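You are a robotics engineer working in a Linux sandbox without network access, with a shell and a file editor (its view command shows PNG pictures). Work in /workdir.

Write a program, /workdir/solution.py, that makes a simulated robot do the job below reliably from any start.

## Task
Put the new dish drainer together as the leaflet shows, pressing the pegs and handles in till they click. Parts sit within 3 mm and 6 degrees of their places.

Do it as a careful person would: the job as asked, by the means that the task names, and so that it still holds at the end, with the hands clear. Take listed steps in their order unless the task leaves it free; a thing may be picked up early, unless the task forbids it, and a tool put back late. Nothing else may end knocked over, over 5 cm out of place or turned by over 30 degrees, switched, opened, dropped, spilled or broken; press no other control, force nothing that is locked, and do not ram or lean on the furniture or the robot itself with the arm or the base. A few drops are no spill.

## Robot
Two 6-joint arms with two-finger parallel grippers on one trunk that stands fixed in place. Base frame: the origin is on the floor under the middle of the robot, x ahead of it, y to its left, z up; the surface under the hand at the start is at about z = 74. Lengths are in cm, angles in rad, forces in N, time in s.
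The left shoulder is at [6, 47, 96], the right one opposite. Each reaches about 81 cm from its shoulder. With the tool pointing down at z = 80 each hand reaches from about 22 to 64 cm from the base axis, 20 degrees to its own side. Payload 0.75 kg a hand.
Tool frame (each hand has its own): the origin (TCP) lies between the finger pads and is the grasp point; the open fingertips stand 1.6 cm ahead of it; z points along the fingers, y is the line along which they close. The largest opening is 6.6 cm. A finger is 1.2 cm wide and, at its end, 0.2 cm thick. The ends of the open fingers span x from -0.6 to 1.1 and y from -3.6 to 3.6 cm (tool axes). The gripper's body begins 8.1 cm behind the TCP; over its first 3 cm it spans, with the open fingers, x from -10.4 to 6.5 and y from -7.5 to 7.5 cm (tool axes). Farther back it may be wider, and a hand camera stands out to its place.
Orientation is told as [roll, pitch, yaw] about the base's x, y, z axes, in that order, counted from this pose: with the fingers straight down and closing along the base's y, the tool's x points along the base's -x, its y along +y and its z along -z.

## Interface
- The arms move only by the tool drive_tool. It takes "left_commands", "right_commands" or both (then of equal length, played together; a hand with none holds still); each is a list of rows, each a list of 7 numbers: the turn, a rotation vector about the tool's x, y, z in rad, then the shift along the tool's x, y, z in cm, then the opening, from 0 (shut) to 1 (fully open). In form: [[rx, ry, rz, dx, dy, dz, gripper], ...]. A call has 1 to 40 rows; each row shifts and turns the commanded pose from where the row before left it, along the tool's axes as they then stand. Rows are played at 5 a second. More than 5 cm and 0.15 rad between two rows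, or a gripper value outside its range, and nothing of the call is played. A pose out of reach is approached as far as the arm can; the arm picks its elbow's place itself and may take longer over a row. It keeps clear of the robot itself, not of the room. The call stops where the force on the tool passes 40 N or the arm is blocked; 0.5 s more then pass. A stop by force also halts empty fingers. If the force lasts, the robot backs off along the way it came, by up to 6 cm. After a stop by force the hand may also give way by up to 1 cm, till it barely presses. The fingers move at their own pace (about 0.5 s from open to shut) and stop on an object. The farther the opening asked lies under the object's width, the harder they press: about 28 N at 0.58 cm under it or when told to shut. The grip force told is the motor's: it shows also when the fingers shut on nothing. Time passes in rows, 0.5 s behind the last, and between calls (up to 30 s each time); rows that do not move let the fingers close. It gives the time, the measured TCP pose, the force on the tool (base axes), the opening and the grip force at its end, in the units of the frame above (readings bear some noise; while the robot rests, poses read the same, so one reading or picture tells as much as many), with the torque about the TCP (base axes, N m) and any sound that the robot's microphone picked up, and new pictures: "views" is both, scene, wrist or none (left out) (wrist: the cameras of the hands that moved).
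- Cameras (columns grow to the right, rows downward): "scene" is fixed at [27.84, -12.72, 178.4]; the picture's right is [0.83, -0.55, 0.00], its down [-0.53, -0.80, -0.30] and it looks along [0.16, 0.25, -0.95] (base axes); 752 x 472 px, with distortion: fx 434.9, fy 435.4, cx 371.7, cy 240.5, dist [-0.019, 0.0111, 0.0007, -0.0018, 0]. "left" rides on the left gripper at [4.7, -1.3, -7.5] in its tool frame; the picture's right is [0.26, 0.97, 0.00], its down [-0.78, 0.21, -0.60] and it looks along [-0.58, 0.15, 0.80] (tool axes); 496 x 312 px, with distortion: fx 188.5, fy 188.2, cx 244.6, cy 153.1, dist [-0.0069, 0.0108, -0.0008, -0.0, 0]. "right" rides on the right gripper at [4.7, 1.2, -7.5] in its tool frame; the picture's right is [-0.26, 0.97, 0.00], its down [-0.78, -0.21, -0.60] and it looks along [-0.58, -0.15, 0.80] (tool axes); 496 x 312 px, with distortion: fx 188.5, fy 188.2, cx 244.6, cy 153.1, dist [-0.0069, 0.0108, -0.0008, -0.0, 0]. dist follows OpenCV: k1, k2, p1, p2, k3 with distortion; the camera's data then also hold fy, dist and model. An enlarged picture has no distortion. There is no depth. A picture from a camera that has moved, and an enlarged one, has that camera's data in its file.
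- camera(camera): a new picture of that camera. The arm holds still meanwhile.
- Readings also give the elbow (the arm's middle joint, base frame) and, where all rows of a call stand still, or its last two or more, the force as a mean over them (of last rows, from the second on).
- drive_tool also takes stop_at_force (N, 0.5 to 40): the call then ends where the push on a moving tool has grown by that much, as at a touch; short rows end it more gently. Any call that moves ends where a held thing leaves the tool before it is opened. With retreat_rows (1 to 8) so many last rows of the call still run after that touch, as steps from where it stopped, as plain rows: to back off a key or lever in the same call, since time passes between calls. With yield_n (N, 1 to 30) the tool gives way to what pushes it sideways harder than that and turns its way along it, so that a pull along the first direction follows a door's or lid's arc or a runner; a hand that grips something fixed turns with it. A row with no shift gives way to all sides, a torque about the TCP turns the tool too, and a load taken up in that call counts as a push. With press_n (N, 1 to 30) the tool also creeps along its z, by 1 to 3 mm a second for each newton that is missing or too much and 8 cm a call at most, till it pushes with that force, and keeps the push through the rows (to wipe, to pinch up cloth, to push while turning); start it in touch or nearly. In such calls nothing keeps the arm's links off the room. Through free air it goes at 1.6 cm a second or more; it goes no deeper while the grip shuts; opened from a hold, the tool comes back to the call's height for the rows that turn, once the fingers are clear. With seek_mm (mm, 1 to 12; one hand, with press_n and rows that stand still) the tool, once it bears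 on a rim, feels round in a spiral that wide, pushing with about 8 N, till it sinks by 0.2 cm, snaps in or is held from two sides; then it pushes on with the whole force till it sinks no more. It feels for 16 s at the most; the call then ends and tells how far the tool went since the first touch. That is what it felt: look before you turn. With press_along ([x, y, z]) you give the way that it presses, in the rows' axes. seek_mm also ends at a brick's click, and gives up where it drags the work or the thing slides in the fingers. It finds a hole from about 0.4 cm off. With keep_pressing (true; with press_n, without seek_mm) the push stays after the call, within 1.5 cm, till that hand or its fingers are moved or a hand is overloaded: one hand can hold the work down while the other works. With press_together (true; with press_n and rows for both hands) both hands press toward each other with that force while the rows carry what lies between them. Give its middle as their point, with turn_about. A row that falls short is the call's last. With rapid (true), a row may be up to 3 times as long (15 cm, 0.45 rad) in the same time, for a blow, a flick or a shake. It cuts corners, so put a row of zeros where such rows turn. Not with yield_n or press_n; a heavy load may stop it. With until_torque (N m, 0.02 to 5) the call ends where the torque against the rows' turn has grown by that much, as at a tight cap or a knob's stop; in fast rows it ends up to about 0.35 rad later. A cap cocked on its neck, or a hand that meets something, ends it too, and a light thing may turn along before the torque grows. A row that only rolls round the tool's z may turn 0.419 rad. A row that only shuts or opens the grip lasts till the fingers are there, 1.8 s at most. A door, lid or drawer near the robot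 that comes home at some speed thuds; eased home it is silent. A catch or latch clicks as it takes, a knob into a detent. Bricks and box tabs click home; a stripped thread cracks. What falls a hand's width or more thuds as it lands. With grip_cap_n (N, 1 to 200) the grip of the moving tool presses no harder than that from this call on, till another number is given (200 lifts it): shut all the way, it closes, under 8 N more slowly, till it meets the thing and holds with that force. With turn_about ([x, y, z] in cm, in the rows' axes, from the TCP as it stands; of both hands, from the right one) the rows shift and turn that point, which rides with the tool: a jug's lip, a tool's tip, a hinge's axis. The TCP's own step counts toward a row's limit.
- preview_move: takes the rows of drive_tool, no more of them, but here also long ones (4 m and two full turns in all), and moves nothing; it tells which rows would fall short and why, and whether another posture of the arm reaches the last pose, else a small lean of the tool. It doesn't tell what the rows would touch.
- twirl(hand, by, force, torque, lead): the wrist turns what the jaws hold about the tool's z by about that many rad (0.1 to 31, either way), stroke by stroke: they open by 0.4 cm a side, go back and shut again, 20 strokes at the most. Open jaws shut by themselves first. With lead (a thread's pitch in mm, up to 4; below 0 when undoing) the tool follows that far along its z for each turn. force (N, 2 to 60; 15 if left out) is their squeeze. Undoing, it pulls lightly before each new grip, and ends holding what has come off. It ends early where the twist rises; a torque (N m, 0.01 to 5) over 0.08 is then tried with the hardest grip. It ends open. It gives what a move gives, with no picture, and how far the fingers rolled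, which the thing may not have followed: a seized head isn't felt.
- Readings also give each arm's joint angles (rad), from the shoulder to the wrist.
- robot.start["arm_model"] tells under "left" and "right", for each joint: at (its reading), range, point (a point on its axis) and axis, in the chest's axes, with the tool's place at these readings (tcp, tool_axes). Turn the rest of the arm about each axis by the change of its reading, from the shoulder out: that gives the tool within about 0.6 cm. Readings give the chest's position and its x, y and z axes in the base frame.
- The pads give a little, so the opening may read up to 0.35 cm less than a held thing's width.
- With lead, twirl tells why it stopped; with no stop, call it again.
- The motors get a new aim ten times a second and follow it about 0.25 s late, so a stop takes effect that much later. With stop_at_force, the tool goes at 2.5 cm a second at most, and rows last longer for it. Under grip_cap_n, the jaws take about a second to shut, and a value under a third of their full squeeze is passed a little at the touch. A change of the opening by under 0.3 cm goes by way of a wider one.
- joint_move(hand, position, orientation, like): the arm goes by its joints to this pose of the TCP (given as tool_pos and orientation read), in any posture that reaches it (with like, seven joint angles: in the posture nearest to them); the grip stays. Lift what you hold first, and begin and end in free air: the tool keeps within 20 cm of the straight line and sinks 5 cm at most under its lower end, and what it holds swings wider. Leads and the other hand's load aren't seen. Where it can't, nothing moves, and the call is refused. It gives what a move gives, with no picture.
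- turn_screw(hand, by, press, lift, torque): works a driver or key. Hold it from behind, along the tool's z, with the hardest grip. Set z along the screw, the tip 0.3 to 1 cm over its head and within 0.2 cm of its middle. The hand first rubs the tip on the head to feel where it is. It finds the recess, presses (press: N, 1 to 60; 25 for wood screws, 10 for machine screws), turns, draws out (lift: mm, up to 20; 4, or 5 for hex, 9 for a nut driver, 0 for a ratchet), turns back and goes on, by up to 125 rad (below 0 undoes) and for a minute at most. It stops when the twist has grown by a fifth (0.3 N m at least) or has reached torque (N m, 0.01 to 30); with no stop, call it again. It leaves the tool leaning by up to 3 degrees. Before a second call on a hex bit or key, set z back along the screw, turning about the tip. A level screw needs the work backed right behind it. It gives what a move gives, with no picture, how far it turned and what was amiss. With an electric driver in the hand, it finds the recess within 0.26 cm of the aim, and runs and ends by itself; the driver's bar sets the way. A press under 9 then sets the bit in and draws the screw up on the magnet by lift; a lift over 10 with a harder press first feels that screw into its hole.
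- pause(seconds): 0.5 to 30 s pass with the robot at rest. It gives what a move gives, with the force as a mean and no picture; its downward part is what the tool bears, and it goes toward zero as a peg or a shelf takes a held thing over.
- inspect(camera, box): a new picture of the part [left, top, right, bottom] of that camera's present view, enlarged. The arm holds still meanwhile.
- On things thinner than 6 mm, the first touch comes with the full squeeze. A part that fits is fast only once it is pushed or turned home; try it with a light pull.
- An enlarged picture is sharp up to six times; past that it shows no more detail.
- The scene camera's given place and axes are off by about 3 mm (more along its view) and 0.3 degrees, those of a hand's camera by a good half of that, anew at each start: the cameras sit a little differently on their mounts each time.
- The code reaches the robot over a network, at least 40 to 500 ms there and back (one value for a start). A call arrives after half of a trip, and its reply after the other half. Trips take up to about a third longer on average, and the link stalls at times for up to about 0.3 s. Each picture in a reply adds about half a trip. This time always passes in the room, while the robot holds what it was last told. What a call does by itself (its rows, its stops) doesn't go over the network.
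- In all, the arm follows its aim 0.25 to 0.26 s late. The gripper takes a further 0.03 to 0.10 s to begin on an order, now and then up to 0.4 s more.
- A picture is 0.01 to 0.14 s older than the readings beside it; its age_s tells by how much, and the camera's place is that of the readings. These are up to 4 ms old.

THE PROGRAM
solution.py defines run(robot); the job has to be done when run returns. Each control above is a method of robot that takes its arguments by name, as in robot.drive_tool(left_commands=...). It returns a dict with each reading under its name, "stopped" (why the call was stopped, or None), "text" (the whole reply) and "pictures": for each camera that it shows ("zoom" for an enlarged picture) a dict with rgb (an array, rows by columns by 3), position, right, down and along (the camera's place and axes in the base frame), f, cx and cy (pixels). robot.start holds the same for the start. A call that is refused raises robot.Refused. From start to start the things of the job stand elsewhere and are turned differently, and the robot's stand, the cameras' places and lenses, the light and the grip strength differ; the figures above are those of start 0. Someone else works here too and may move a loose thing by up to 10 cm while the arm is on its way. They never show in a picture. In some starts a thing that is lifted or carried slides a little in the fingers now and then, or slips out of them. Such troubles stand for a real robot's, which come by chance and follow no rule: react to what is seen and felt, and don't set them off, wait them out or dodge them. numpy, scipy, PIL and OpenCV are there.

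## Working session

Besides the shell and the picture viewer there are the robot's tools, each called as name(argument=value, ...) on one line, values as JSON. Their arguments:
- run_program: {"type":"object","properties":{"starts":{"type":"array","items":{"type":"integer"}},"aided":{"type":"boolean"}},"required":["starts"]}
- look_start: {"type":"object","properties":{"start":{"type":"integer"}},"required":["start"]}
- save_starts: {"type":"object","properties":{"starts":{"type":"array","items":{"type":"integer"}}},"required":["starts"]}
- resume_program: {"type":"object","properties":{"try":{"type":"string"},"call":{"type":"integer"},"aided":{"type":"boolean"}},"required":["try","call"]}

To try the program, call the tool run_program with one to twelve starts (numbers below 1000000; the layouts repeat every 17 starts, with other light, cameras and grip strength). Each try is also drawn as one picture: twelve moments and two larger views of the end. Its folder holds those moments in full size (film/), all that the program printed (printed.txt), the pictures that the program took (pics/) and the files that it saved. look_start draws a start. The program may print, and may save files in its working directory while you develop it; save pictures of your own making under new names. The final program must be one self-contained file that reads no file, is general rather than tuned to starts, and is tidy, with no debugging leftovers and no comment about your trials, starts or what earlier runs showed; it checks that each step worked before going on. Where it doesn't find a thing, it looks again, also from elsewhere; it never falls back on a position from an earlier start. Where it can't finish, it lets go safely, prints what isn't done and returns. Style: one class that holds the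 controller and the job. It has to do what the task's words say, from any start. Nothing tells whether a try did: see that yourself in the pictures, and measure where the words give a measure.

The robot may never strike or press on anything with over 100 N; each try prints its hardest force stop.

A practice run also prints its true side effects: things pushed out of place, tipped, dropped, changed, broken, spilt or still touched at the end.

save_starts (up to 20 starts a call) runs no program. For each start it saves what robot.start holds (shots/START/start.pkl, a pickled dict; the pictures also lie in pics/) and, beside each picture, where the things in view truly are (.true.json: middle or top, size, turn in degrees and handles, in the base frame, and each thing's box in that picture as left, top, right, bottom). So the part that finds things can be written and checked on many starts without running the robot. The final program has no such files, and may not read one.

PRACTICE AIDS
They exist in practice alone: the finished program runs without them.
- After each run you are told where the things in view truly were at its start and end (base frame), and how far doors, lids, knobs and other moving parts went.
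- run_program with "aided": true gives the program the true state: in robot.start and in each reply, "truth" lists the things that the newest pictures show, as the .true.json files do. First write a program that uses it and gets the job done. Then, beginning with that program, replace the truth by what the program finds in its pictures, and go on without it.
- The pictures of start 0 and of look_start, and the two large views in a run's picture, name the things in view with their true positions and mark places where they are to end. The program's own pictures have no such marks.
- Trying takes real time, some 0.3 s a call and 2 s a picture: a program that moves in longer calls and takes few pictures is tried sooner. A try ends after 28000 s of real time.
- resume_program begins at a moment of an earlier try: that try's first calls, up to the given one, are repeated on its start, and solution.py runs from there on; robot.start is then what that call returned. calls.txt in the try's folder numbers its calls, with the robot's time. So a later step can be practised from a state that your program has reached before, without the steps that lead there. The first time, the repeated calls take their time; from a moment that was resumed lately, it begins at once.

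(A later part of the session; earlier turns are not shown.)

run_program(starts=[80,81,82,83,84,85,86,87,88,89,90,91])

```text
start 80: the program ran to its end; ended at 851 s after 448 calls; force stops 0; side effects: none; picture: runs/036_start80/film.png
truly, at the start (base frame, cm): drainer base middle [44.5, 1.2, 75.2], turned 1.0 degrees; tall plate hoop middle [53.8, 41.6, 79.1], turned -93.0 degrees; tall plate hoop middle [39.4, 35.5, 79.1], turned -93.0 degrees; tall plate hoop middle [52.9, 27.6, 79.1], turned -93.0 degrees; low plate hoop middle [39.8, 42.4, 77.7], turned -93.0 degrees; low plate hoop middle [53.3, 34.6, 77.7], turned -93.0 degrees; low plate hoop middle [39.0, 28.5, 77.7], turned -93.0 degrees; cutlery cup middle [43.9, -21.4, 79.1], turned 42.0 degrees; cutlery cup middle [33.0, -44.8, 78.7], turned 95.0 degrees; tumbler peg middle [37.1, -19.2, 79.1], turned 93.0 degrees; tumbler peg middle [37.4, -24.2, 79.1], turned 93.0 degrees; tumbler peg middle [37.6, -29.2, 79.1], turned 93.0 degrees; tumbler peg middle [37.8, -34.2, 79.1], turned 93.0 degrees; drainer handle middle [54.1, -28.0, 77.6], turned -87.0 degrees; drainer handle middle [54.3, -34.0, 77.6], turned -87.0 degrees; hoop packing tray middle [46.4, 35.0, 74.8], turned -93.0 degrees
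truly, at the end (base frame, cm): drainer base middle [41.4, 1.2, 75.2], turned -13.0 degrees; tall plate hoop middle [36.5, 6.7, 79.2], turned -13.0 degrees; tall plate hoop middle [30.9, 8.0, 79.2], turned -13.0 degrees; tall plate hoop middle [33.7, 7.4, 79.2], turned -13.0 degrees; low plate hoop middle [42.2, 5.4, 77.8], turned 167.0 degrees; low plate hoop middle [39.4, 6.0, 77.8], turned -13.0 degrees; low plate hoop middle [45.0, 4.7, 77.8], turned -13.0 degrees; cutlery cup middle [50.7, -0.7, 79.2], turned -13.0 degrees; cutlery cup middle [52.3, 6.1, 79.2], turned 77.0 degrees; tumbler peg middle [29.2, -3.4, 79.2], turned 76.0 degrees; tumbler peg middle [36.2, -5.0, 79.2], turned 77.0 degrees; tumbler peg middle [43.2, -6.7, 79.2], turned 108.0 degrees; tumbler peg middle [50.4, -8.2, 79.2], turned 77.0 degrees; drainer handle middle [56.2, -2.2, 77.7], turned -13.0 degrees; drainer handle middle [26.6, 4.6, 77.7], turned -13.0 degrees
the handle cannot be taken to its seat
The drainer is put together.

start 81: the program ran to its end; ended at 856 s after 435 calls; force stops 0; side effects: none; picture: runs/036_start81/film.png
truly, at the start (base frame, cm): drainer base middle [42.1, -4.7, 75.2], turned -94.0 degrees; tall plate hoop middle [54.2, 33.2, 79.1], turned -91.0 degrees; tall plate hoop middle [40.2, 26.3, 79.1], turned -91.0 degrees; tall plate hoop middle [54.1, 19.2, 79.1], turned -91.0 degrees; low plate hoop middle [40.2, 33.3, 77.7], turned -91.0 degrees; low plate hoop middle [54.2, 26.2, 77.7], turned -91.0 degrees; low plate hoop middle [40.1, 19.3, 77.7], turned -91.0 degrees; cutlery cup middle [55.6, -33.5, 79.1], turned 102.0 degrees; cutlery cup middle [43.4, -38.2, 79.1], turned -112.0 degrees; tumbler peg middle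 [35.5, -31.3, 79.1], turned 95.0 degrees; tumbler peg middle [35.9, -36.3, 79.1], turned 95.0 degrees; tumbler peg middle [36.4, -41.3, 79.1], turned 95.0 degrees; tumbler peg middle [36.9, -46.3, 79.1], turned 95.0 degrees; drainer handle middle [52.8, -39.3, 77.6], turned -85.0 degrees; peg packing tray middle [46.6, -37.9, 74.8], turned -85.0 degrees; hoop packing tray middle [47.2, 26.2, 74.8], turned -91.0 degrees
truly, at the end (base frame, cm): drainer base middle [38.1, -7.3, 75.2], turned -66.0 degrees; tall plate hoop middle [38.3, 2.5, 79.2], turned 114.0 degrees; tall plate hoop middle [37.2, 5.2, 79.2], turned 114.0 degrees; tall plate hoop middle [39.5, -0.2, 79.2], turned 114.0 degrees; low plate hoop middle [41.8, -5.4, 77.8], turned -66.0 degrees; low plate hoop middle [40.7, -2.8, 77.8], turned 114.0 degrees; low plate hoop middle [43.0, -8.1, 77.8], turned -66.0 degrees; cutlery cup middle [48.5, -13.1, 79.2], turned 114.0 degrees; cutlery cup middle [42.1, -15.9, 79.2], turned -156.0 degrees; tumbler peg middle [35.9, -20.0, 79.2], turned 24.0 degrees; tumbler peg middle [32.9, -13.5, 79.2], turned 24.0 degrees; tumbler peg middle [30.0, -7.0, 79.3], turned 25.0 degrees; tumbler peg middle [27.1, -0.4, 79.2], turned -96.0 degrees; drainer handle middle [32.0, 6.6, 77.7], turned -66.0 degrees; drainer handle middle [44.2, -21.2, 77.7], turned -66.0 degrees
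The drainer is put together.

start 82: the program ran to its end; ended at 1037 s after 478 calls; force stops 0; side effects: none; picture: runs/036_start82/film.png
truly, at the start (base frame, cm): drainer base middle [47.7, 7.7, 75.2], turned -173.0 degrees; tall plate hoop middle [58.6, 41.6, 79.1], turned -93.0 degrees; tall plate hoop middle [44.3, 35.5, 79.1], turned -93.0 degrees; tall plate hoop middle [57.8, 27.7, 79.1], turned -93.0 degrees; low plate hoop middle [44.7, 42.4, 77.7], turned -93.0 degrees; low plate hoop middle [58.2, 34.7, 77.7], turned -93.0 degrees; low plate hoop middle [43.8, 28.5, 77.7], turned -93.0 degrees; cutlery cup middle [50.4, -25.6, 79.1], turned 10.0 degrees; cutlery cup middle [42.3, -10.6, 78.7], turned -14.0 degrees; tumbler peg middle [39.7, -21.5, 79.1], turned 92.0 degrees; tumbler peg middle [39.9, -26.5, 79.1], turned 92.0 degrees; tumbler peg middle [40.1, -31.5, 79.1], turned 92.0 degrees; tumbler peg middle [40.3, -36.5, 79.1], turned 92.0 degrees; drainer handle middle [56.5, -30.4, 77.6], turned -88.0 degrees; drainer handle middle [56.8, -36.4, 77.6], turned -88.0 degrees; peg packing tray middle [50.5, -28.6, 74.8], turned -88.0 degrees
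truly, at the end (base frame, cm): drainer base middle [46.1, 0.3, 75.2], turned -27.0 degrees; tall plate hoop middle [40.1, 8.1, 79.2], turned -27.0 degrees; tall plate hoop middle [37.6, 9.4, 79.2], turned -27.0 degrees; tall plate hoop middle [42.7, 6.8, 79.2], turned -27.0 degrees; low plate hoop middle [47.9, 4.1, 77.8], turned -28.0 degrees; low plate hoop middle [45.3, 5.4, 77.8], turned -28.0 degrees; low plate hoop middle [50.5, 2.8, 77.8], turned -27.0 degrees; cutlery cup middle [54.6, -3.9, 79.2], turned -117.0 degrees; cutlery cup middle [57.8, 2.3, 79.2], turned -117.0 degrees; tumbler peg middle [52.4, -11.1, 79.2], turned 122.0 degrees; tumbler peg middle [46.0, -7.9, 79.2], turned 123.0 degrees; tumbler peg middle [39.6, -4.4, 79.2], turned 31.0 degrees; tumbler peg middle [33.2, -1.1, 79.2], turned 32.0 degrees; drainer handle middle [59.6, -6.7, 77.7], turned -27.0 degrees; drainer handle middle [32.6, 7.2, 77.7], turned -27.0 degrees
The drainer is put together.

start 83: the program ran to its end; ended at 896 s after 438 calls; force stops 0; side effects: none; picture: runs/036_start83/film.png
truly, at the start (base frame, cm): drainer base middle [50.8, 0.3, 75.2], turned -84.0 degrees; tall plate hoop middle [52.5, 40.2, 79.1], turned -86.0 degrees; tall plate hoop middle [39.0, 32.2, 79.1], turned -86.0 degrees; tall plate hoop middle [53.5, 26.2, 79.1], turned -86.0 degrees; low plate hoop middle [38.5, 39.2, 77.7], turned -86.0 degrees; low plate hoop middle [53.0, 33.2, 77.7], turned -86.0 degrees; low plate hoop middle [39.5, 25.2, 77.7], turned -86.0 degrees; cutlery cup middle [42.3, -29.2, 79.1], turned -99.0 degrees; cutlery cup middle [32.2, -47.4, 78.7], turned -147.0 degrees; tumbler peg middle [35.0, -24.0, 79.1], turned 90.0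 degrees; tumbler peg middle [35.0, -29.0, 79.1], turned 90.0 degrees; tumbler peg middle [35.0, -34.0, 79.1], turned 90.0 degrees; tumbler peg middle [35.0, -39.0, 79.1], turned 90.0 degrees; drainer handle middle [51.5, -33.5, 77.6], turned -90.0 degrees; drainer handle middle [51.5, -39.5, 77.6], turned -90.0 degrees; peg packing tray middle [45.5, -31.5, 74.8], turned -90.0 degrees
truly, at the end (base frame, cm): drainer base middle [42.6, -0.2, 75.2], turned -35.0 degrees; tall plate hoop middle [37.7, 8.4, 79.2], turned -35.0 degrees; tall plate hoop middle [35.4, 10.0, 79.2], turned -35.0 degrees; tall plate hoop middle [40.1, 6.7, 79.2], turned -35.0 degrees; low plate hoop middle [44.9, 3.4, 77.8], turned -35.0 degrees; low plate hoop middle [42.5, 5.0, 77.8], turned 145.0 degrees; low plate hoop middle [47.2, 1.7, 77.8], turned -35.0 degrees; cutlery cup middle [50.5, -5.4, 79.2], turned -35.0 degrees; cutlery cup middle [54.5, 0.3, 79.2], turned 55.0 degrees; tumbler peg middle [47.4, -12.3, 79.2], turned -124.0 degrees; tumbler peg middle [41.5, -8.2, 79.2], turned 25.0 degrees; tumbler peg middle [35.6, -4.0, 79.2], turned -67.0 degrees; tumbler peg middle [29.7, 0.1, 79.2], turned 52.0 degrees; drainer handle middle [55.1, -8.8, 77.7], turned -35.0 degrees; drainer handle middle [30.1, 8.5, 77.7], turned -35.0 degrees
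The drainer is put together.

start 84: the program ran to its end; ended at 891 s after 434 calls; force stops 0; side effects: none; picture: runs/036_start84/film.png
truly, at the start (base frame, cm): drainer base middle [49.1, 11.0, 75.2], turned -87.0 degrees; tall plate hoop middle [52.5, 48.5, 79.1], turned -90.0 degrees; tall plate hoop middle [38.5, 41.5, 79.1], turned -90.0 degrees; tall plate hoop middle [52.5, 34.5, 79.1], turned -90.0 degrees; low plate hoop middle [38.5, 48.5, 77.7], turned -90.0 degrees; low plate hoop middle [52.5, 41.5, 77.7], turned -90.0 degrees; low plate hoop middle [38.5, 34.5, 77.7], turned -90.0 degrees; cutlery cup middle [55.0, -15.0, 79.1], turned -90.0 degrees; cutlery cup middle [34.4, -39.3, 78.7], turned 34.0 degrees; tumbler peg middle [35.0, -14.0, 79.1], turned 90.0 degrees; tumbler peg middle [35.0, -19.0, 79.1], turned 90.0 degrees; tumbler peg middle [35.0, -24.0, 79.1], turned 90.0 degrees; tumbler peg middle [35.0, -29.0, 79.1], turned 90.0 degrees; drainer handle middle [51.5, -23.5, 77.6], turned -90.0 degrees; drainer handle middle [51.5, -29.5, 77.6], turned -90.0 degrees; hoop packing tray middle [45.5, 41.5, 74.8], turned -90.0 degrees
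truly, at the end (base frame, cm): drainer base middle [41.6, 4.0, 75.2], turned -18.0 degrees; tall plate hoop middle [37.3, 9.9, 79.2], turned -18.0 degrees; tall plate hoop middle [31.8, 11.7, 79.2], turned -18.0 degrees; tall plate hoop middle [34.5, 10.8, 79.2], turned -18.0 degrees; low plate hoop middle [42.8, 8.1, 77.8], turned -18.0 degrees; low plate hoop middle [45.5, 7.1, 77.8], turned -18.0 degrees; low plate hoop middle [40.0, 9.0, 77.8], turned -18.0 degrees; cutlery cup middle [52.8, 7.8, 79.2], turned 72.0 degrees; cutlery cup middle [50.6, 1.2, 79.2], turned 72.0 degrees; tumbler peg middle [29.3, 0.6, 79.2], turned -77.0 degrees; tumbler peg middle [35.9, -1.7, 79.2], turned 12.0 degrees; tumbler peg middle [42.8, -4.0, 79.2], turned 132.0 degrees; tumbler peg middle [49.5, -6.2, 79.2], turned 70.0 degrees; drainer handle middle [56.0, -0.8, 77.7], turned -19.0 degrees; drainer handle middle [27.2, 8.8, 77.7], turned -19.0 degrees
The drainer is put together.

start 85: the program ran to its end; ended at 1055 s after 516 calls; force stops 0; side effects: none; picture: runs/036_start85/film.png
truly, at the start (base frame, cm): drainer base middle [57.1, 14.8, 75.2], turned 93.0 degrees; tall plate hoop middle [60.8, 52.8, 79.1], turned -89.0 degrees; tall plate hoop middle [46.9, 45.7, 79.1], turned -89.0 degrees; tall plate hoop middle [60.9, 38.8, 79.1], turned -89.0 degrees; low plate hoop middle [46.8, 52.7, 77.7], turned -89.0 degrees; low plate hoop middle [60.9, 45.8, 77.7], turned -89.0 degrees; low plate hoop middle [46.9, 38.7, 77.7], turned -89.0 degrees; cutlery cup middle [34.6, 0.5, 78.7], turned -128.0 degrees; cutlery cup middle [33.0, 15.2, 78.7], turned -95.0 degrees; tumbler peg middle [39.9, -11.8, 79.1], turned 94.0 degrees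; tumbler peg middle [40.2, -16.8, 79.1], turned 94.0 degrees; tumbler peg middle [40.5, -21.8, 79.1], turned 94.0 degrees; tumbler peg middle [40.9, -26.8, 79.1], turned 94.0 degrees; drainer handle middle [57.0, -20.2, 77.6], turned -86.0 degrees; drainer handle middle [57.3, -26.2, 77.6], turned -86.0 degrees; peg packing tray middle [50.8, -18.6, 74.8], turned -86.0 degrees
truly, at the end (base frame, cm): drainer base middle [44.1, 6.6, 75.2], turned -12.0 degrees; tall plate hoop middle [36.3, 12.5, 79.2], turned 169.0 degrees; tall plate hoop middle [33.4, 13.1, 79.2], turned 168.0 degrees; tall plate hoop middle [39.1, 12.0, 79.2], turned 168.0 degrees; low plate hoop middle [44.8, 10.7, 77.8], turned -12.0 degrees; low plate hoop middle [42.0, 11.3, 77.8], turned -12.0 degrees; low plate hoop middle [47.7, 10.1, 77.8], turned -12.0 degrees; cutlery cup middle [54.9, 11.7, 79.2], turned -12.0 degrees; cutlery cup middle [53.4, 4.8, 79.2], turned 168.0 degrees; tumbler peg middle [32.0, 1.6, 79.2], turned 139.0 degrees; tumbler peg middle [39.1, 0.2, 79.2], turned 138.0 degrees; tumbler peg middle [46.2, -1.2, 79.2], turned 138.0 degrees; tumbler peg middle [53.3, -2.6, 79.2], turned 48.0 degrees; drainer handle middle [29.3, 9.7, 77.7], turned -11.0 degrees; drainer handle middle [59.0, 3.5, 77.7], turned -12.0 degrees
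The drainer is put together.

start 86: the program ran to its end; ended at 1106 s after 452 calls; force stops 0; side effects: none; picture: runs/036_start86/film.png
truly, at the start (base frame, cm): drainer base middle [53.2, 4.8, 75.2], turned 178.0 degrees; tall plate hoop middle [64.2, 38.8, 79.1], turned -86.0 degrees; tall plate hoop middle [50.7, 30.9, 79.1], turned -86.0 degrees; tall plate hoop middle [65.2, 24.9, 79.1], turned -86.0 degrees; low plate hoop middle [50.2, 37.8, 77.7], turned -86.0 degrees; low plate hoop middle [64.7, 31.9, 77.7], turned -86.0 degrees; low plate hoop middle [51.2, 23.9, 77.7], turned -86.0 degrees; cutlery cup middle [38.5, -26.5, 78.7], turned -86.0 degrees; cutlery cup middle [37.4, -36.1, 78.7], turned 14.0 degrees; tumbler peg middle [47.2, -23.6, 79.1], turned 91.0 degrees; tumbler peg middle [47.3, -28.6, 79.1], turned 91.0 degrees; tumbler peg middle [47.4, -33.6, 79.1], turned 91.0 degrees; tumbler peg middle [47.4, -38.6, 79.1], turned 91.0 degrees; drainer handle middle [63.8, -32.9, 77.6], turned -89.0 degrees; drainer handle middle [63.9, -38.9, 77.6], turned -89.0 degrees; hoop packing tray middle [57.7, 31.4, 74.8], turned -86.0 degrees
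truly, at the end (base frame, cm): drainer base middle [47.6, 0.0, 75.2], turned -37.0 degrees; tall plate hoop middle [43.0, 8.6, 79.2], turned -37.0 degrees; tall plate hoop middle [40.6, 10.4, 79.2], turned -37.0 degrees; tall plate hoop middle [45.3, 6.9, 79.2], turned -37.0 degrees; low plate hoop middle [47.6, 5.2, 77.8], turned -37.0 degrees; low plate hoop middle [52.3, 1.7, 77.8], turned -37.0 degrees; low plate hoop middle [49.9, 3.4, 77.8], turned -36.0 degrees; cutlery cup middle [55.3, -5.5, 79.2], turned 143.0 degrees; cutlery cup middle [59.5, 0.1, 79.2], turned 143.0 degrees; tumbler peg middle [51.8, -12.3, 79.2], turned 113.0 degrees; tumbler peg middle [46.1, -8.0, 79.2], turned 144.0 degrees; tumbler peg middle [40.4, -3.8, 79.3], turned 143.0 degrees; tumbler peg middle [34.5, 0.5, 79.3], turned 160.0 degrees; drainer handle middle [35.4, 9.0, 77.7], turned -37.0 degrees; drainer handle middle [59.8, -9.1, 77.7], turned 143.0 degrees
The drainer is put together.

start 87: the program ran to its end; ended at 1106 s after 527 calls; force stops 0; side effects: none; picture: runs/036_start87/film.png
truly, at the start (base frame, cm): drainer base middle [52.5, 14.1, 75.2], turned -88.0 degrees; tall plate hoop middle [60.0, 55.0, 79.1], turned -88.0 degrees; tall plate hoop middle [46.3, 47.5, 79.1], turned -88.0 degrees; tall plate hoop middle [60.6, 41.0, 79.1], turned -88.0 degrees; low plate hoop middle [46.1, 54.5, 77.7], turned -88.0 degrees; low plate hoop middle [60.3, 48.0, 77.7], turned -88.0 degrees; low plate hoop middle [46.6, 40.5, 77.7], turned -88.0 degrees; cutlery cup middle [58.1, -12.7, 79.1], turned -60.0 degrees; cutlery cup middle [34.1, 2.3, 78.7], turned -104.0 degrees; tumbler peg middle [40.5, -9.8, 79.1], turned 91.0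 degrees; tumbler peg middle [40.5, -14.8, 79.1], turned 91.0 degrees; tumbler peg middle [40.6, -19.8, 79.1], turned 91.0 degrees; tumbler peg middle [40.7, -24.8, 79.1], turned 91.0 degrees; drainer handle middle [57.1, -19.0, 77.6], turned -89.0 degrees; drainer handle middle [57.2, -25.0, 77.6], turned -89.0 degrees; hoop packing tray middle [53.3, 47.7, 74.8], turned -88.0 degrees
truly, at the end (base frame, cm): drainer base middle [44.8, 8.2, 75.2], turned -6.0 degrees; tall plate hoop middle [39.2, 13.1, 79.2], turned -6.0 degrees; tall plate hoop middle [33.5, 13.7, 79.2], turned -7.0 degrees; tall plate hoop middle [36.4, 13.4, 79.2], turned -6.0 degrees; low plate hoop middle [45.1, 12.5, 77.8], turned -6.0 degrees; low plate hoop middle [48.0, 12.1, 77.8], turned -6.0 degrees; low plate hoop middle [42.2, 12.8, 77.8], turned -6.0 degrees; cutlery cup middle [54.2, 7.4, 79.2], turned 84.0 degrees; cutlery cup middle [55.0, 14.3, 79.2], turned -96.0 degrees; tumbler peg middle [33.3, 2.3, 79.2], turned 144.0 degrees; tumbler peg middle [40.4, 1.4, 79.2], turned 145.0 degrees; tumbler peg middle [47.6, 0.7, 79.2], turned 143.0 degrees; tumbler peg middle [54.8, -0.1, 79.2], turned 52.0 degrees; drainer handle middle [29.7, 9.9, 77.7], turned -6.0 degrees; drainer handle middle [59.9, 6.6, 77.7], turned -6.0 degrees
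The drainer is put together.

start 88: the program ran to its end; ended at 1038 s after 486 calls; force stops 0; side effects: none; picture: runs/036_start88/film.png
truly, at the start (base frame, cm): drainer base middle [47.3, -3.9, 75.2], turned -89.0 degrees; tall plate hoop middle [54.5, 33.9, 79.1], turned -90.0 degrees; tall plate hoop middle [40.5, 26.9, 79.1], turned -90.0 degrees; tall plate hoop middle [54.5, 19.9, 79.1], turned -90.0 degrees; low plate hoop middle [40.5, 33.9, 77.7], turned -90.0 degrees; low plate hoop middle [54.5, 26.9, 77.7], turned -90.0 degrees; low plate hoop middle [40.5, 19.9, 77.7], turned -90.0 degrees; cutlery cup middle [54.6, -31.5, 79.1], turned -89.0 degrees; cutlery cup middle [30.3, -12.7, 78.7], turned -110.0 degrees; tumbler peg middle [34.6, -31.0, 79.1], turned 91.0 degrees; tumbler peg middle [34.7, -36.0, 79.1], turned 91.0 degrees; tumbler peg middle [34.9, -41.0, 79.1], turned 91.0 degrees; tumbler peg middle [35.0, -46.0, 79.1], turned 91.0 degrees; drainer handle middle [51.3, -40.1, 77.6], turned -89.0 degrees; drainer handle middle [51.5, -46.1, 77.6], turned -89.0 degrees; peg packing tray middle [45.3, -38.3, 74.8], turned -89.0 degrees
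truly, at the end (base frame, cm): drainer base middle [41.9, -4.7, 75.2], turned -57.0 degrees; tall plate hoop middle [40.6, 5.1, 79.2], turned 123.0 degrees; tall plate hoop middle [39.0, 7.5, 79.2], turned -57.0 degrees; tall plate hoop middle [42.2, 2.6, 79.2], turned -57.0 degrees; low plate hoop middle [43.8, 0.2, 77.8], turned -57.0 degrees; low plate hoop middle [47.0, -4.7, 77.8], turned -57.0 degrees; low plate hoop middle [45.4, -2.2, 77.8], turned -57.0 degrees; cutlery cup middle [53.2, -8.6, 79.2], turned -56.0 degrees; cutlery cup middle [47.3, -12.5, 79.2], turned -147.0 degrees; tumbler peg middle [41.9, -17.6, 79.2], turned 34.0 degrees; tumbler peg middle [37.9, -11.6, 79.2], turned 34.0 degrees; tumbler peg middle [34.0, -5.6, 79.2], turned 34.0 degrees; tumbler peg middle [29.9, 0.4, 79.2], turned 33.0 degrees; drainer handle middle [33.6, 8.0, 77.7], turned -57.0 degrees; drainer handle middle [50.3, -17.4, 77.7], turned -57.0 degrees
The drainer is put together.

start 89: the program ran to its end; ended at 879 s after 325 calls; force stops 0; side effects: none; picture: runs/036_start89/film.png
truly, at the start (base frame, cm): drainer base middle [56.6, 14.3, 75.2], turned -93.0 degrees; tall plate hoop middle [61.8, 52.1, 79.1], turned -90.0 degrees; tall plate hoop middle [47.8, 45.1, 79.1], turned -90.0 degrees; tall plate hoop middle [61.7, 38.1, 79.1], turned -90.0 degrees; low plate hoop middle [47.8, 52.1, 77.7], turned -90.0 degrees; low plate hoop middle [61.8, 45.1, 77.7], turned -90.0 degrees; low plate hoop middle [47.7, 38.1, 77.7], turned -90.0 degrees; cutlery cup middle [54.8, -34.0, 78.7], turned -57.0 degrees; cutlery cup middle [38.7, 13.3, 78.7], turned -132.0 degrees; tumbler peg middle [45.0, -9.0, 79.1], turned 90.0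 degrees; tumbler peg middle [45.0, -14.0, 79.1], turned 90.0 degrees; tumbler peg middle [45.0, -19.0, 79.1], turned 90.0 degrees; tumbler peg middle [45.0, -24.0, 79.1], turned 90.0 degrees; drainer handle middle [61.5, -18.5, 77.6], turned -90.0 degrees; drainer handle middle [61.5, -24.5, 77.6], turned -90.0 degrees; hoop packing tray middle [54.8, 45.1, 74.8], turned -90.0 degrees
truly, at the end (base frame, cm): drainer base middle [42.6, 14.7, 75.2], turned -98.0 degrees; tall plate hoop middle [48.0, 22.9, 79.2], turned -98.0 degrees; tall plate hoop middle [48.5, 25.7, 79.2], turned -98.0 degrees; tall plate hoop middle [47.6, 20.0, 79.2], turned -98.0 degrees; low plate hoop middle [45.9, 12.2, 77.3], turned 81.0 degrees; low plate hoop middle [47.2, 17.1, 77.8], turned -98.0 degrees; low plate hoop middle [45.9, 8.6, 76.2], turned -99.0 degrees; cutlery cup middle [54.8, -34.0, 78.7], turned -57.0 degrees; cutlery cup middle [45.1, -47.5, 78.7], turned -91.0 degrees; tumbler peg middle [45.0, -9.0, 79.1], turned 90.0 degrees; tumbler peg middle [45.0, -14.0, 79.1], turned 90.0 degrees; tumbler peg middle [45.0, -19.0, 79.1], turned 90.0 degrees; tumbler peg middle [45.0, -24.0, 79.1], turned 90.0 degrees; drainer handle middle [61.5, -18.5, 77.6], turned -90.0 degrees; drainer handle middle [61.5, -24.5, 77.6], turned -90.0 degrees
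the low has slipped out of the fingers
the left arm was stopped: stopped in row 1 (left hand): the held thing left the tool; the commanded pose is now the measured one
the low is not where it should stand
the low is not where it should stand
the hoop_tray is not where it was
the low is not where it should stand
the low is not where it should stand
the low is not where it should stand
the low is not where it should stand
the low is not where it should stand
the low is not where it should stand
Not done: a low hoop does not sit in its socket; a handle does not sit in its socket; a handle does not sit in its socket; a peg does not sit in its socket; a peg does not sit in its socket; a peg does not sit in its socket; a peg does not sit in its socket; a cup does not sit in its socket; a cup does not sit in its socket

start 90: the program ran to its end; ended at 1127 s after 496 calls; force stops 0; side effects: none; picture: runs/036_start90/film.png
truly, at the start (base frame, cm): drainer base middle [51.8, 0.1, 75.2], turned 85.0 degrees; tall plate hoop middle [64.1, 40.1, 79.1], turned -88.0 degrees; tall plate hoop middle [50.3, 32.7, 79.1], turned -88.0 degrees; tall plate hoop middle [64.5, 26.1, 79.1], turned -88.0 degrees; low plate hoop middle [50.1, 39.6, 77.7], turned -88.0 degrees; low plate hoop middle [64.3, 33.1, 77.7], turned -88.0 degrees; low plate hoop middle [50.5, 25.7, 77.7], turned -88.0 degrees; cutlery cup middle [52.4, -29.6, 79.1], turned 19.0 degrees; cutlery cup middle [37.7, -37.4, 78.7], turned -14.0 degrees; tumbler peg middle [46.1, -25.7, 79.1], turned 93.0 degrees; tumbler peg middle [46.4, -30.7, 79.1], turned 93.0 degrees; tumbler peg middle [46.6, -35.7, 79.1], turned 93.0 degrees; tumbler peg middle [46.9, -40.7, 79.1], turned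 93.0 degrees; drainer handle middle [63.1, -34.4, 77.6], turned -87.0 degrees; drainer handle middle [63.4, -40.4, 77.6], turned -87.0 degrees
truly, at the end (base frame, cm): drainer base middle [50.7, -3.4, 75.2], turned -28.0 degrees; tall plate hoop middle [44.8, 4.5, 79.2], turned 152.0 degrees; tall plate hoop middle [42.3, 5.9, 79.2], turned 152.0 degrees; tall plate hoop middle [47.4, 3.2, 79.2], turned 152.0 degrees; low plate hoop middle [52.5, 0.5, 77.8], turned 152.0 degrees; low plate hoop middle [50.0, 1.8, 77.8], turned 152.0 degrees; low plate hoop middle [55.1, -0.9, 77.8], turned 152.0 degrees; cutlery cup middle [62.5, -1.4, 79.2], turned 62.0 degrees; cutlery cup middle [59.3, -7.6, 79.2], turned -28.0 degrees; tumbler peg middle [56.9, -14.8, 79.2], turned 123.0 degrees; tumbler peg middle [50.6, -11.4, 79.2], turned 122.0 degrees; tumbler peg middle [44.1, -8.1, 79.2], turned 152.0 degrees; tumbler peg middle [37.8, -4.7, 79.2], turned -88.0 degrees; drainer handle middle [37.3, 3.7, 77.7], turned -28.0 degrees; drainer handle middle [64.2, -10.4, 77.7], turned 152.0 degrees
The drainer is put together.

start 91: the program ran to its end; ended at 971 s after 484 calls; force stops 0; side effects: none; picture: runs/036_start91/film.png
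truly, at the start (base frame, cm): drainer base middle [52.3, 10.8, 75.2], turned -94.0 degrees; tall plate hoop middle [54.0, 49.2, 79.1], turned -93.0 degrees; tall plate hoop middle [39.6, 43.1, 79.1], turned -93.0 degrees; tall plate hoop middle [53.2, 35.3, 79.1], turned -93.0 degrees; low plate hoop middle [40.0, 50.1, 77.7], turned -93.0 degrees; low plate hoop middle [53.6, 42.2, 77.7], turned -93.0 degrees; low plate hoop middle [39.2, 36.1, 77.7], turned -93.0 degrees; cutlery cup middle [64.6, -20.7, 78.7], turned -37.0 degrees; cutlery cup middle [29.6, -3.1, 78.7], turned 63.0 degrees; tumbler peg middle [35.0, -14.0, 79.1], turned 90.0 degrees; tumbler peg middle [35.0, -19.0, 79.1], turned 90.0 degrees; tumbler peg middle [35.0, -24.0, 79.1], turned 90.0 degrees; tumbler peg middle [35.0, -29.0, 79.1], turned 90.0 degrees; drainer handle middle [51.5, -23.5, 77.6], turned -90.0 degrees; drainer handle middle [51.5, -29.5, 77.6], turned -90.0 degrees; hoop packing tray middle [46.6, 42.7, 74.8], turned -93.0 degrees
truly, at the end (base frame, cm): drainer base middle [41.6, 4.2, 75.2], turned -20.0 degrees; tall plate hoop middle [37.4, 10.2, 79.2], turned 160.0 degrees; tall plate hoop middle [32.0, 12.1, 79.2], turned -20.0 degrees; tall plate hoop middle [34.7, 11.1, 79.2], turned 160.0 degrees; low plate hoop middle [42.9, 8.1, 77.8], turned -20.0 degrees; low plate hoop middle [45.6, 7.2, 77.8], turned -20.0 degrees; low plate hoop middle [40.2, 9.2, 77.8], turned 160.0 degrees; cutlery cup middle [53.0, 7.7, 79.2], turned 70.0 degrees; cutlery cup middle [50.6, 1.1, 79.2], turned 70.0 degrees; tumbler peg middle [49.3, -6.3, 79.2], turned 131.0 degrees; tumbler peg middle [42.5, -3.9, 79.2], turned 132.0 degrees; tumbler peg middle [35.8, -1.5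, 79.2], turned 40.0 degrees; tumbler peg middle [29.1, 1.0, 79.2], turned 38.0 degrees; drainer handle middle [55.9, -1.0, 77.7], turned -20.0 degrees; drainer handle middle [27.3, 9.3, 77.7], turned -20.0 degrees
the cup is not where it was
The drainer is put together.
```

View /workdir/runs/036_start89/film.png

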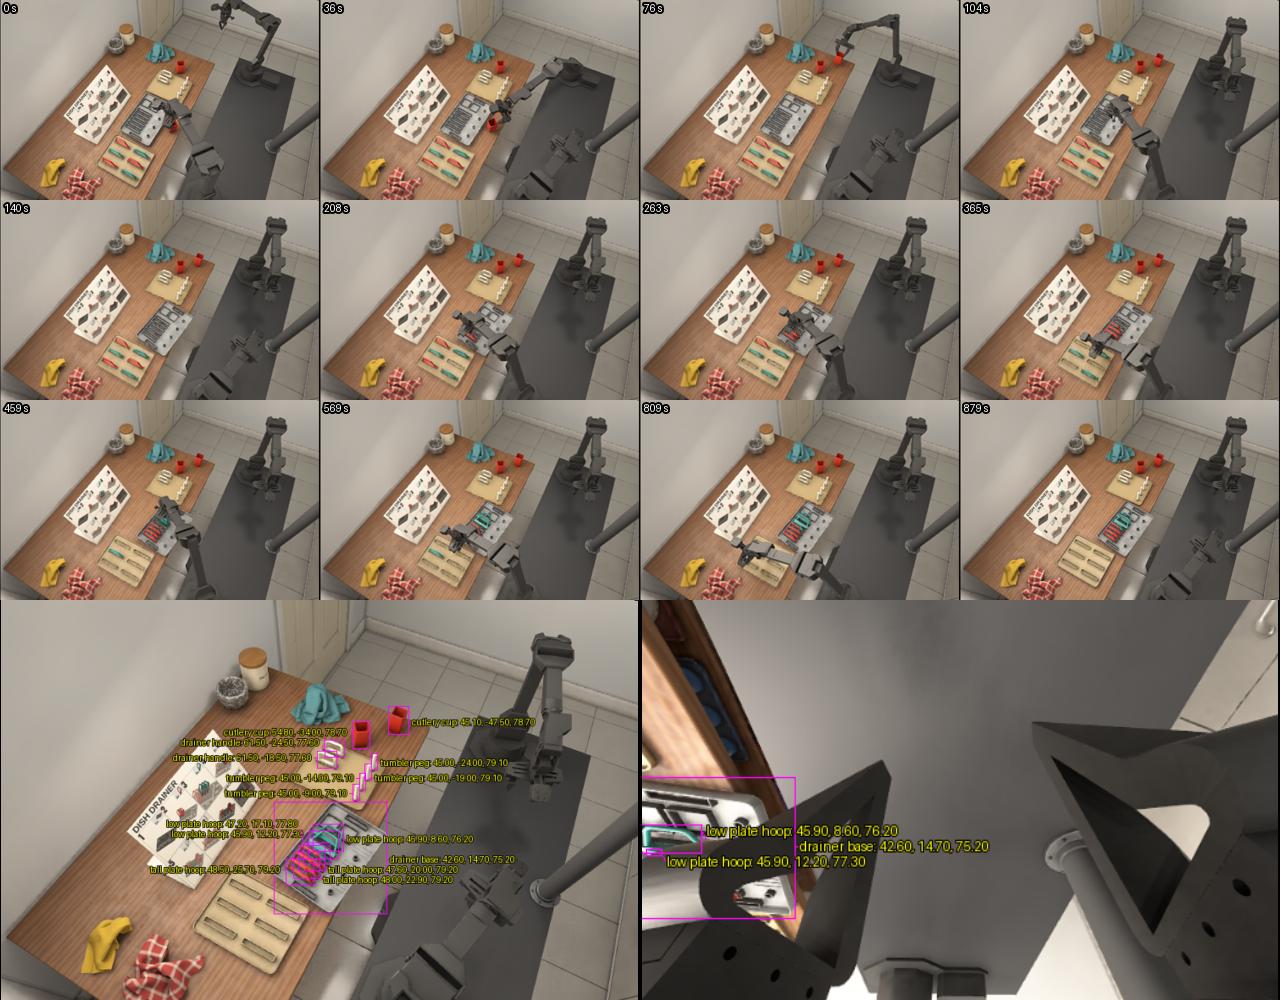

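```bash
cd /workdir; grep -n -i -E "stopp|left the|thud|heard" runs/036_start89/calls.txt | cut -c1-260 | head -20; sed -n 1,3p runs/036_start89/calls.txt | cut -c1-300; sed -n 112,175p runs/036_start89/calls.txt | cut -c1-170
```

```text
1 0.3 s inspect
2 1.1 s inspect
3 7.0 s drive_tool
112 279.8 s drive_tool
113 283.2 s drive_tool
114 283.7 s inspect
115 286.6 s drive_tool
116 287.0 s inspect
117 290.1 s drive_tool
118 292.6 s drive_tool
119 294.3 s drive_tool
120 294.8 s inspect
121 298.6 s drive_tool
122 302.0 s drive_tool
123 302.4 s inspect
124 306.2 s drive_tool
125 306.6 s inspect
126 309.8 s drive_tool
127 312.2 s drive_tool
128 314.6 s drive_tool
129 317.0 s drive_tool
130 317.4 s inspect
131 320.5 s drive_tool
132 322.9 s drive_tool
133 325.3 s drive_tool
134 327.6 s drive_tool
135 328.0 s inspect
136 331.1 s drive_tool
137 333.3 s drive_tool
138 333.9 s inspect
139 336.6 s drive_tool
140 338.6 s drive_tool
141 339.0 s inspect
142 341.4 s drive_tool
143 342.9 s drive_tool
144 345.6 s drive_tool
145 347.5 s drive_tool
146 348.0 s inspect
147 352.2 s drive_tool
148 352.7 s inspect
149 355.9 s drive_tool
150 356.4 s inspect
151 359.5 s drive_tool
152 362.1 s drive_tool
153 363.9 s drive_tool
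154 364.3 s inspect
155 368.1 s drive_tool
156 376.4 s drive_tool
157 376.9 s inspect
158 381.1 s drive_tool
159 381.5 s inspect
160 382.8 s drive_tool
161 385.3 s drive_tool
162 394.1 s drive_tool
163 394.5 s inspect
164 398.9 s inspect
165 400.0 s inspect
166 410.9 s drive_tool
167 411.3 s inspect
168 414.7 s drive_tool
169 415.1 s inspect
170 417.9 s drive_tool
171 420.5 s drive_tool
172 422.2 s drive_tool
173 422.6 s inspect
174 426.4 s drive_tool
175 434.8 s drive_tool
```

```bash
cd /workdir; sed -n 176,240p runs/036_start89/calls.txt | cut -c1-170 | paste - - - - ; ls runs/036_start89/pics | grep png | sed -n 70,110p | paste -s; cat dev/sheet.py
```

```text
176 435.1 s inspect	177 439.0 s drive_tool	178 439.4 s inspect	179 442.6 s drive_tool
180 445.0 s drive_tool	181 447.4 s drive_tool	182 449.7 s drive_tool	183 450.1 s inspect
184 453.4 s drive_tool	185 453.9 s inspect	186 458.6 s drive_tool	187 460.8 s drive_tool
188 461.3 s inspect	189 464.7 s drive_tool	190 467.3 s drive_tool	191 467.7 s inspect
192 472.5 s drive_tool	193 475.4 s drive_tool	194 475.9 s inspect	195 478.4 s drive_tool
196 481.0 s drive_tool	197 481.5 s inspect	198 485.0 s drive_tool	199 487.4 s drive_tool
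200 489.8 s drive_tool	201 492.1 s drive_tool	202 492.5 s inspect	203 495.7 s drive_tool
204 498.0 s drive_tool	205 500.4 s drive_tool	206 502.7 s drive_tool	207 503.1 s inspect
208 506.4 s drive_tool	209 508.3 s drive_tool	210 508.8 s inspect	211 511.7 s drive_tool
212 513.9 s drive_tool	213 514.3 s inspect	214 516.6 s drive_tool	215 518.4 s drive_tool
216 521.5 s drive_tool	217 523.5 s drive_tool	218 523.9 s inspect	219 526.6 s drive_tool
220 535.0 s drive_tool	221 535.4 s inspect	222 538.7 s drive_tool	223 539.1 s inspect
224 542.6 s drive_tool	225 548.1 s drive_tool	226 548.5 s inspect	227 556.7 s inspect
228 558.0 s inspect	229 569.3 s drive_tool	230 569.7 s inspect	231 573.0 s drive_tool
232 573.4 s inspect	233 576.9 s drive_tool	234 582.4 s drive_tool	235 582.9 s inspect
236 590.4 s inspect	237 591.6 s inspect	238 602.5 s drive_tool	239 602.9 s inspect
240 606.1 s drive_tool			
261_zoom.png	263_zoom.png	267_zoom.png	268_zoom.png	269_zoom.png	272_zoom.png	274_zoom.png	277_zoom.png	278_zoom.png	279_zoom.png	282_zoom.png	284_zoom.png	287_zoom.png	288_zoom.png	289_zoom.png	292_zoom.png	294_zoom.png	298_zoom.png	301_zoom.png	303_zoom.png	307_zoom.png	311_zoom.png	314_zoom.png	319_zoom.png	321_zoom.png	323_zoom.png	326_zoom.png	327_zoom.png	329_zoom.png	331_zoom.png	333_zoom.png	336_zoom.png	337_zoom.png	338_zoom.png	341_zoom.png	343_zoom.png	346_zoom.png	347_zoom.png	348_zoom.png	350_zoom.png	352_zoom.png
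from util import *
import sys
def sheet(ims,cols,w=None):
    h=max(i.shape[0] for i in ims); W=max(i.shape[1] for i in ims)
    rows=(len(ims)+cols-1)//cols
    out=np.zeros((rows*h,cols*W,3),np.uint8)
    for k,i in enumerate(ims): out[k//cols*h:k//cols*h+i.shape[0],k%cols*W:k%cols*W+i.shape[1]]=i
    return out
if __name__=='__main__':
    L=pickle.load(open(sys.argv[1],'rb'))
    idx=[int(a) for a in sys.argv[3:]] or range(len(L))
    for i,l in enumerate(L): print(i,l['tag'],l['cam'],l['box'],l['pic']['rgb'].shape,round(l['pic']['f']))
    cv2.imwrite('a.png',sheet([L[i]['pic']['rgb'][:,:,::-1] for i in idx],int(sys.argv[2])))
```

```bash
cd /workdir; ls runs/036_start89/pics | grep png | sed -n 40,70p | paste -s; cat > dev/ps.py <<'E'
import sys,cv2,numpy as np,glob
d,cols,sc=sys.argv[1],int(sys.argv[2]),float(sys.argv[3])
ims=[]
for n in sys.argv[4:]:
    im=cv2.imread(glob.glob('%s/pics/%03d_*.png'%(d,int(n)))[0]); im=cv2.resize(im,(int(496*sc),int(312*sc)),interpolation=cv2.INTER_AREA); cv2.putText(im,n,(5,20),0,0.6,(0,255,255),2); ims.append(im)
while len(ims)%cols: ims.append(ims[0]*0)
cv2.imwrite('/workdir/a.png',np.vstack([np.hstack(ims[k:k+cols]) for k in range(0,len(ims),cols)]))
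E
```

```text
155_zoom.png	161_zoom.png	167_zoom.png	170_zoom.png	173_zoom.png	179_zoom.png	181_zoom.png	183_zoom.png	187_zoom.png	191_zoom.png	193_zoom.png	198_zoom.png	199_zoom.png	200_zoom.png	203_zoom.png	205_zoom.png	209_zoom.png	213_zoom.png	215_zoom.png	220_zoom.png	222_zoom.png	226_zoom.png	229_zoom.png	232_zoom.png	235_zoom.png	241_zoom.png	246_zoom.png	249_zoom.png	253_zoom.png	258_zoom.png	261_zoom.png
```

```bash
cd /workdir; python dev/ps.py runs/036_start89 4 0.75 226 229 232 235 241 246 249 253 258 261 263 267 268 269 272 274 277 278 279 282
```

```text
(no output)
```

View /workdir/a.png

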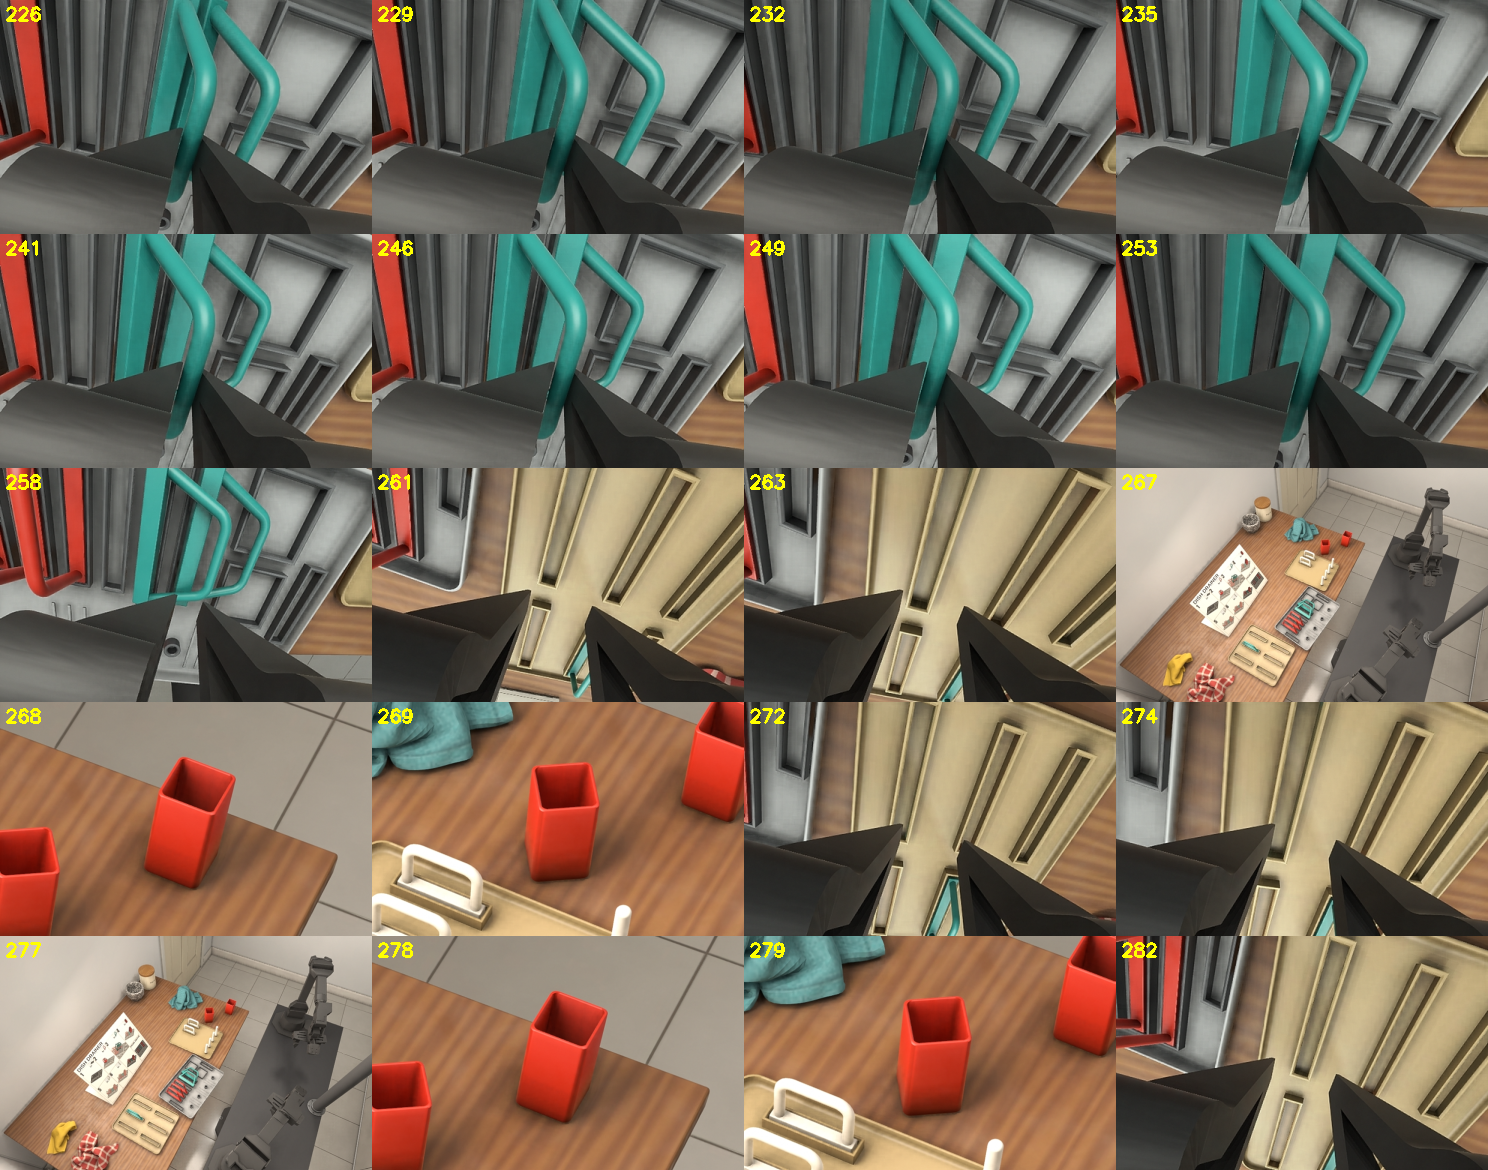

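```bash
cd /workdir; python dev/ps.py runs/036_start89 4 0.75 155 161 167 170 173 179 181 183 187 191 193 198 199 200 203 205 209 213 215 220;  ls runs/036_start89/pics | grep png | sed -n 30,40p | paste -s; ls runs/036_start89/pics | grep png | sed -n 110,140p | paste -s
```

```text
124_zoom.png	126_zoom.png	128_zoom.png	132_zoom.png	134_zoom.png	140_zoom.png	143_zoom.png	145_zoom.png	150_zoom.png	153_zoom.png	155_zoom.png
352_zoom.png	356_zoom.png	357_zoom.png	358_zoom.png	360_zoom.png	362_zoom.png	365_zoom.png	366_zoom.png	368_zoom.png	370_zoom.png	372_zoom.png
```

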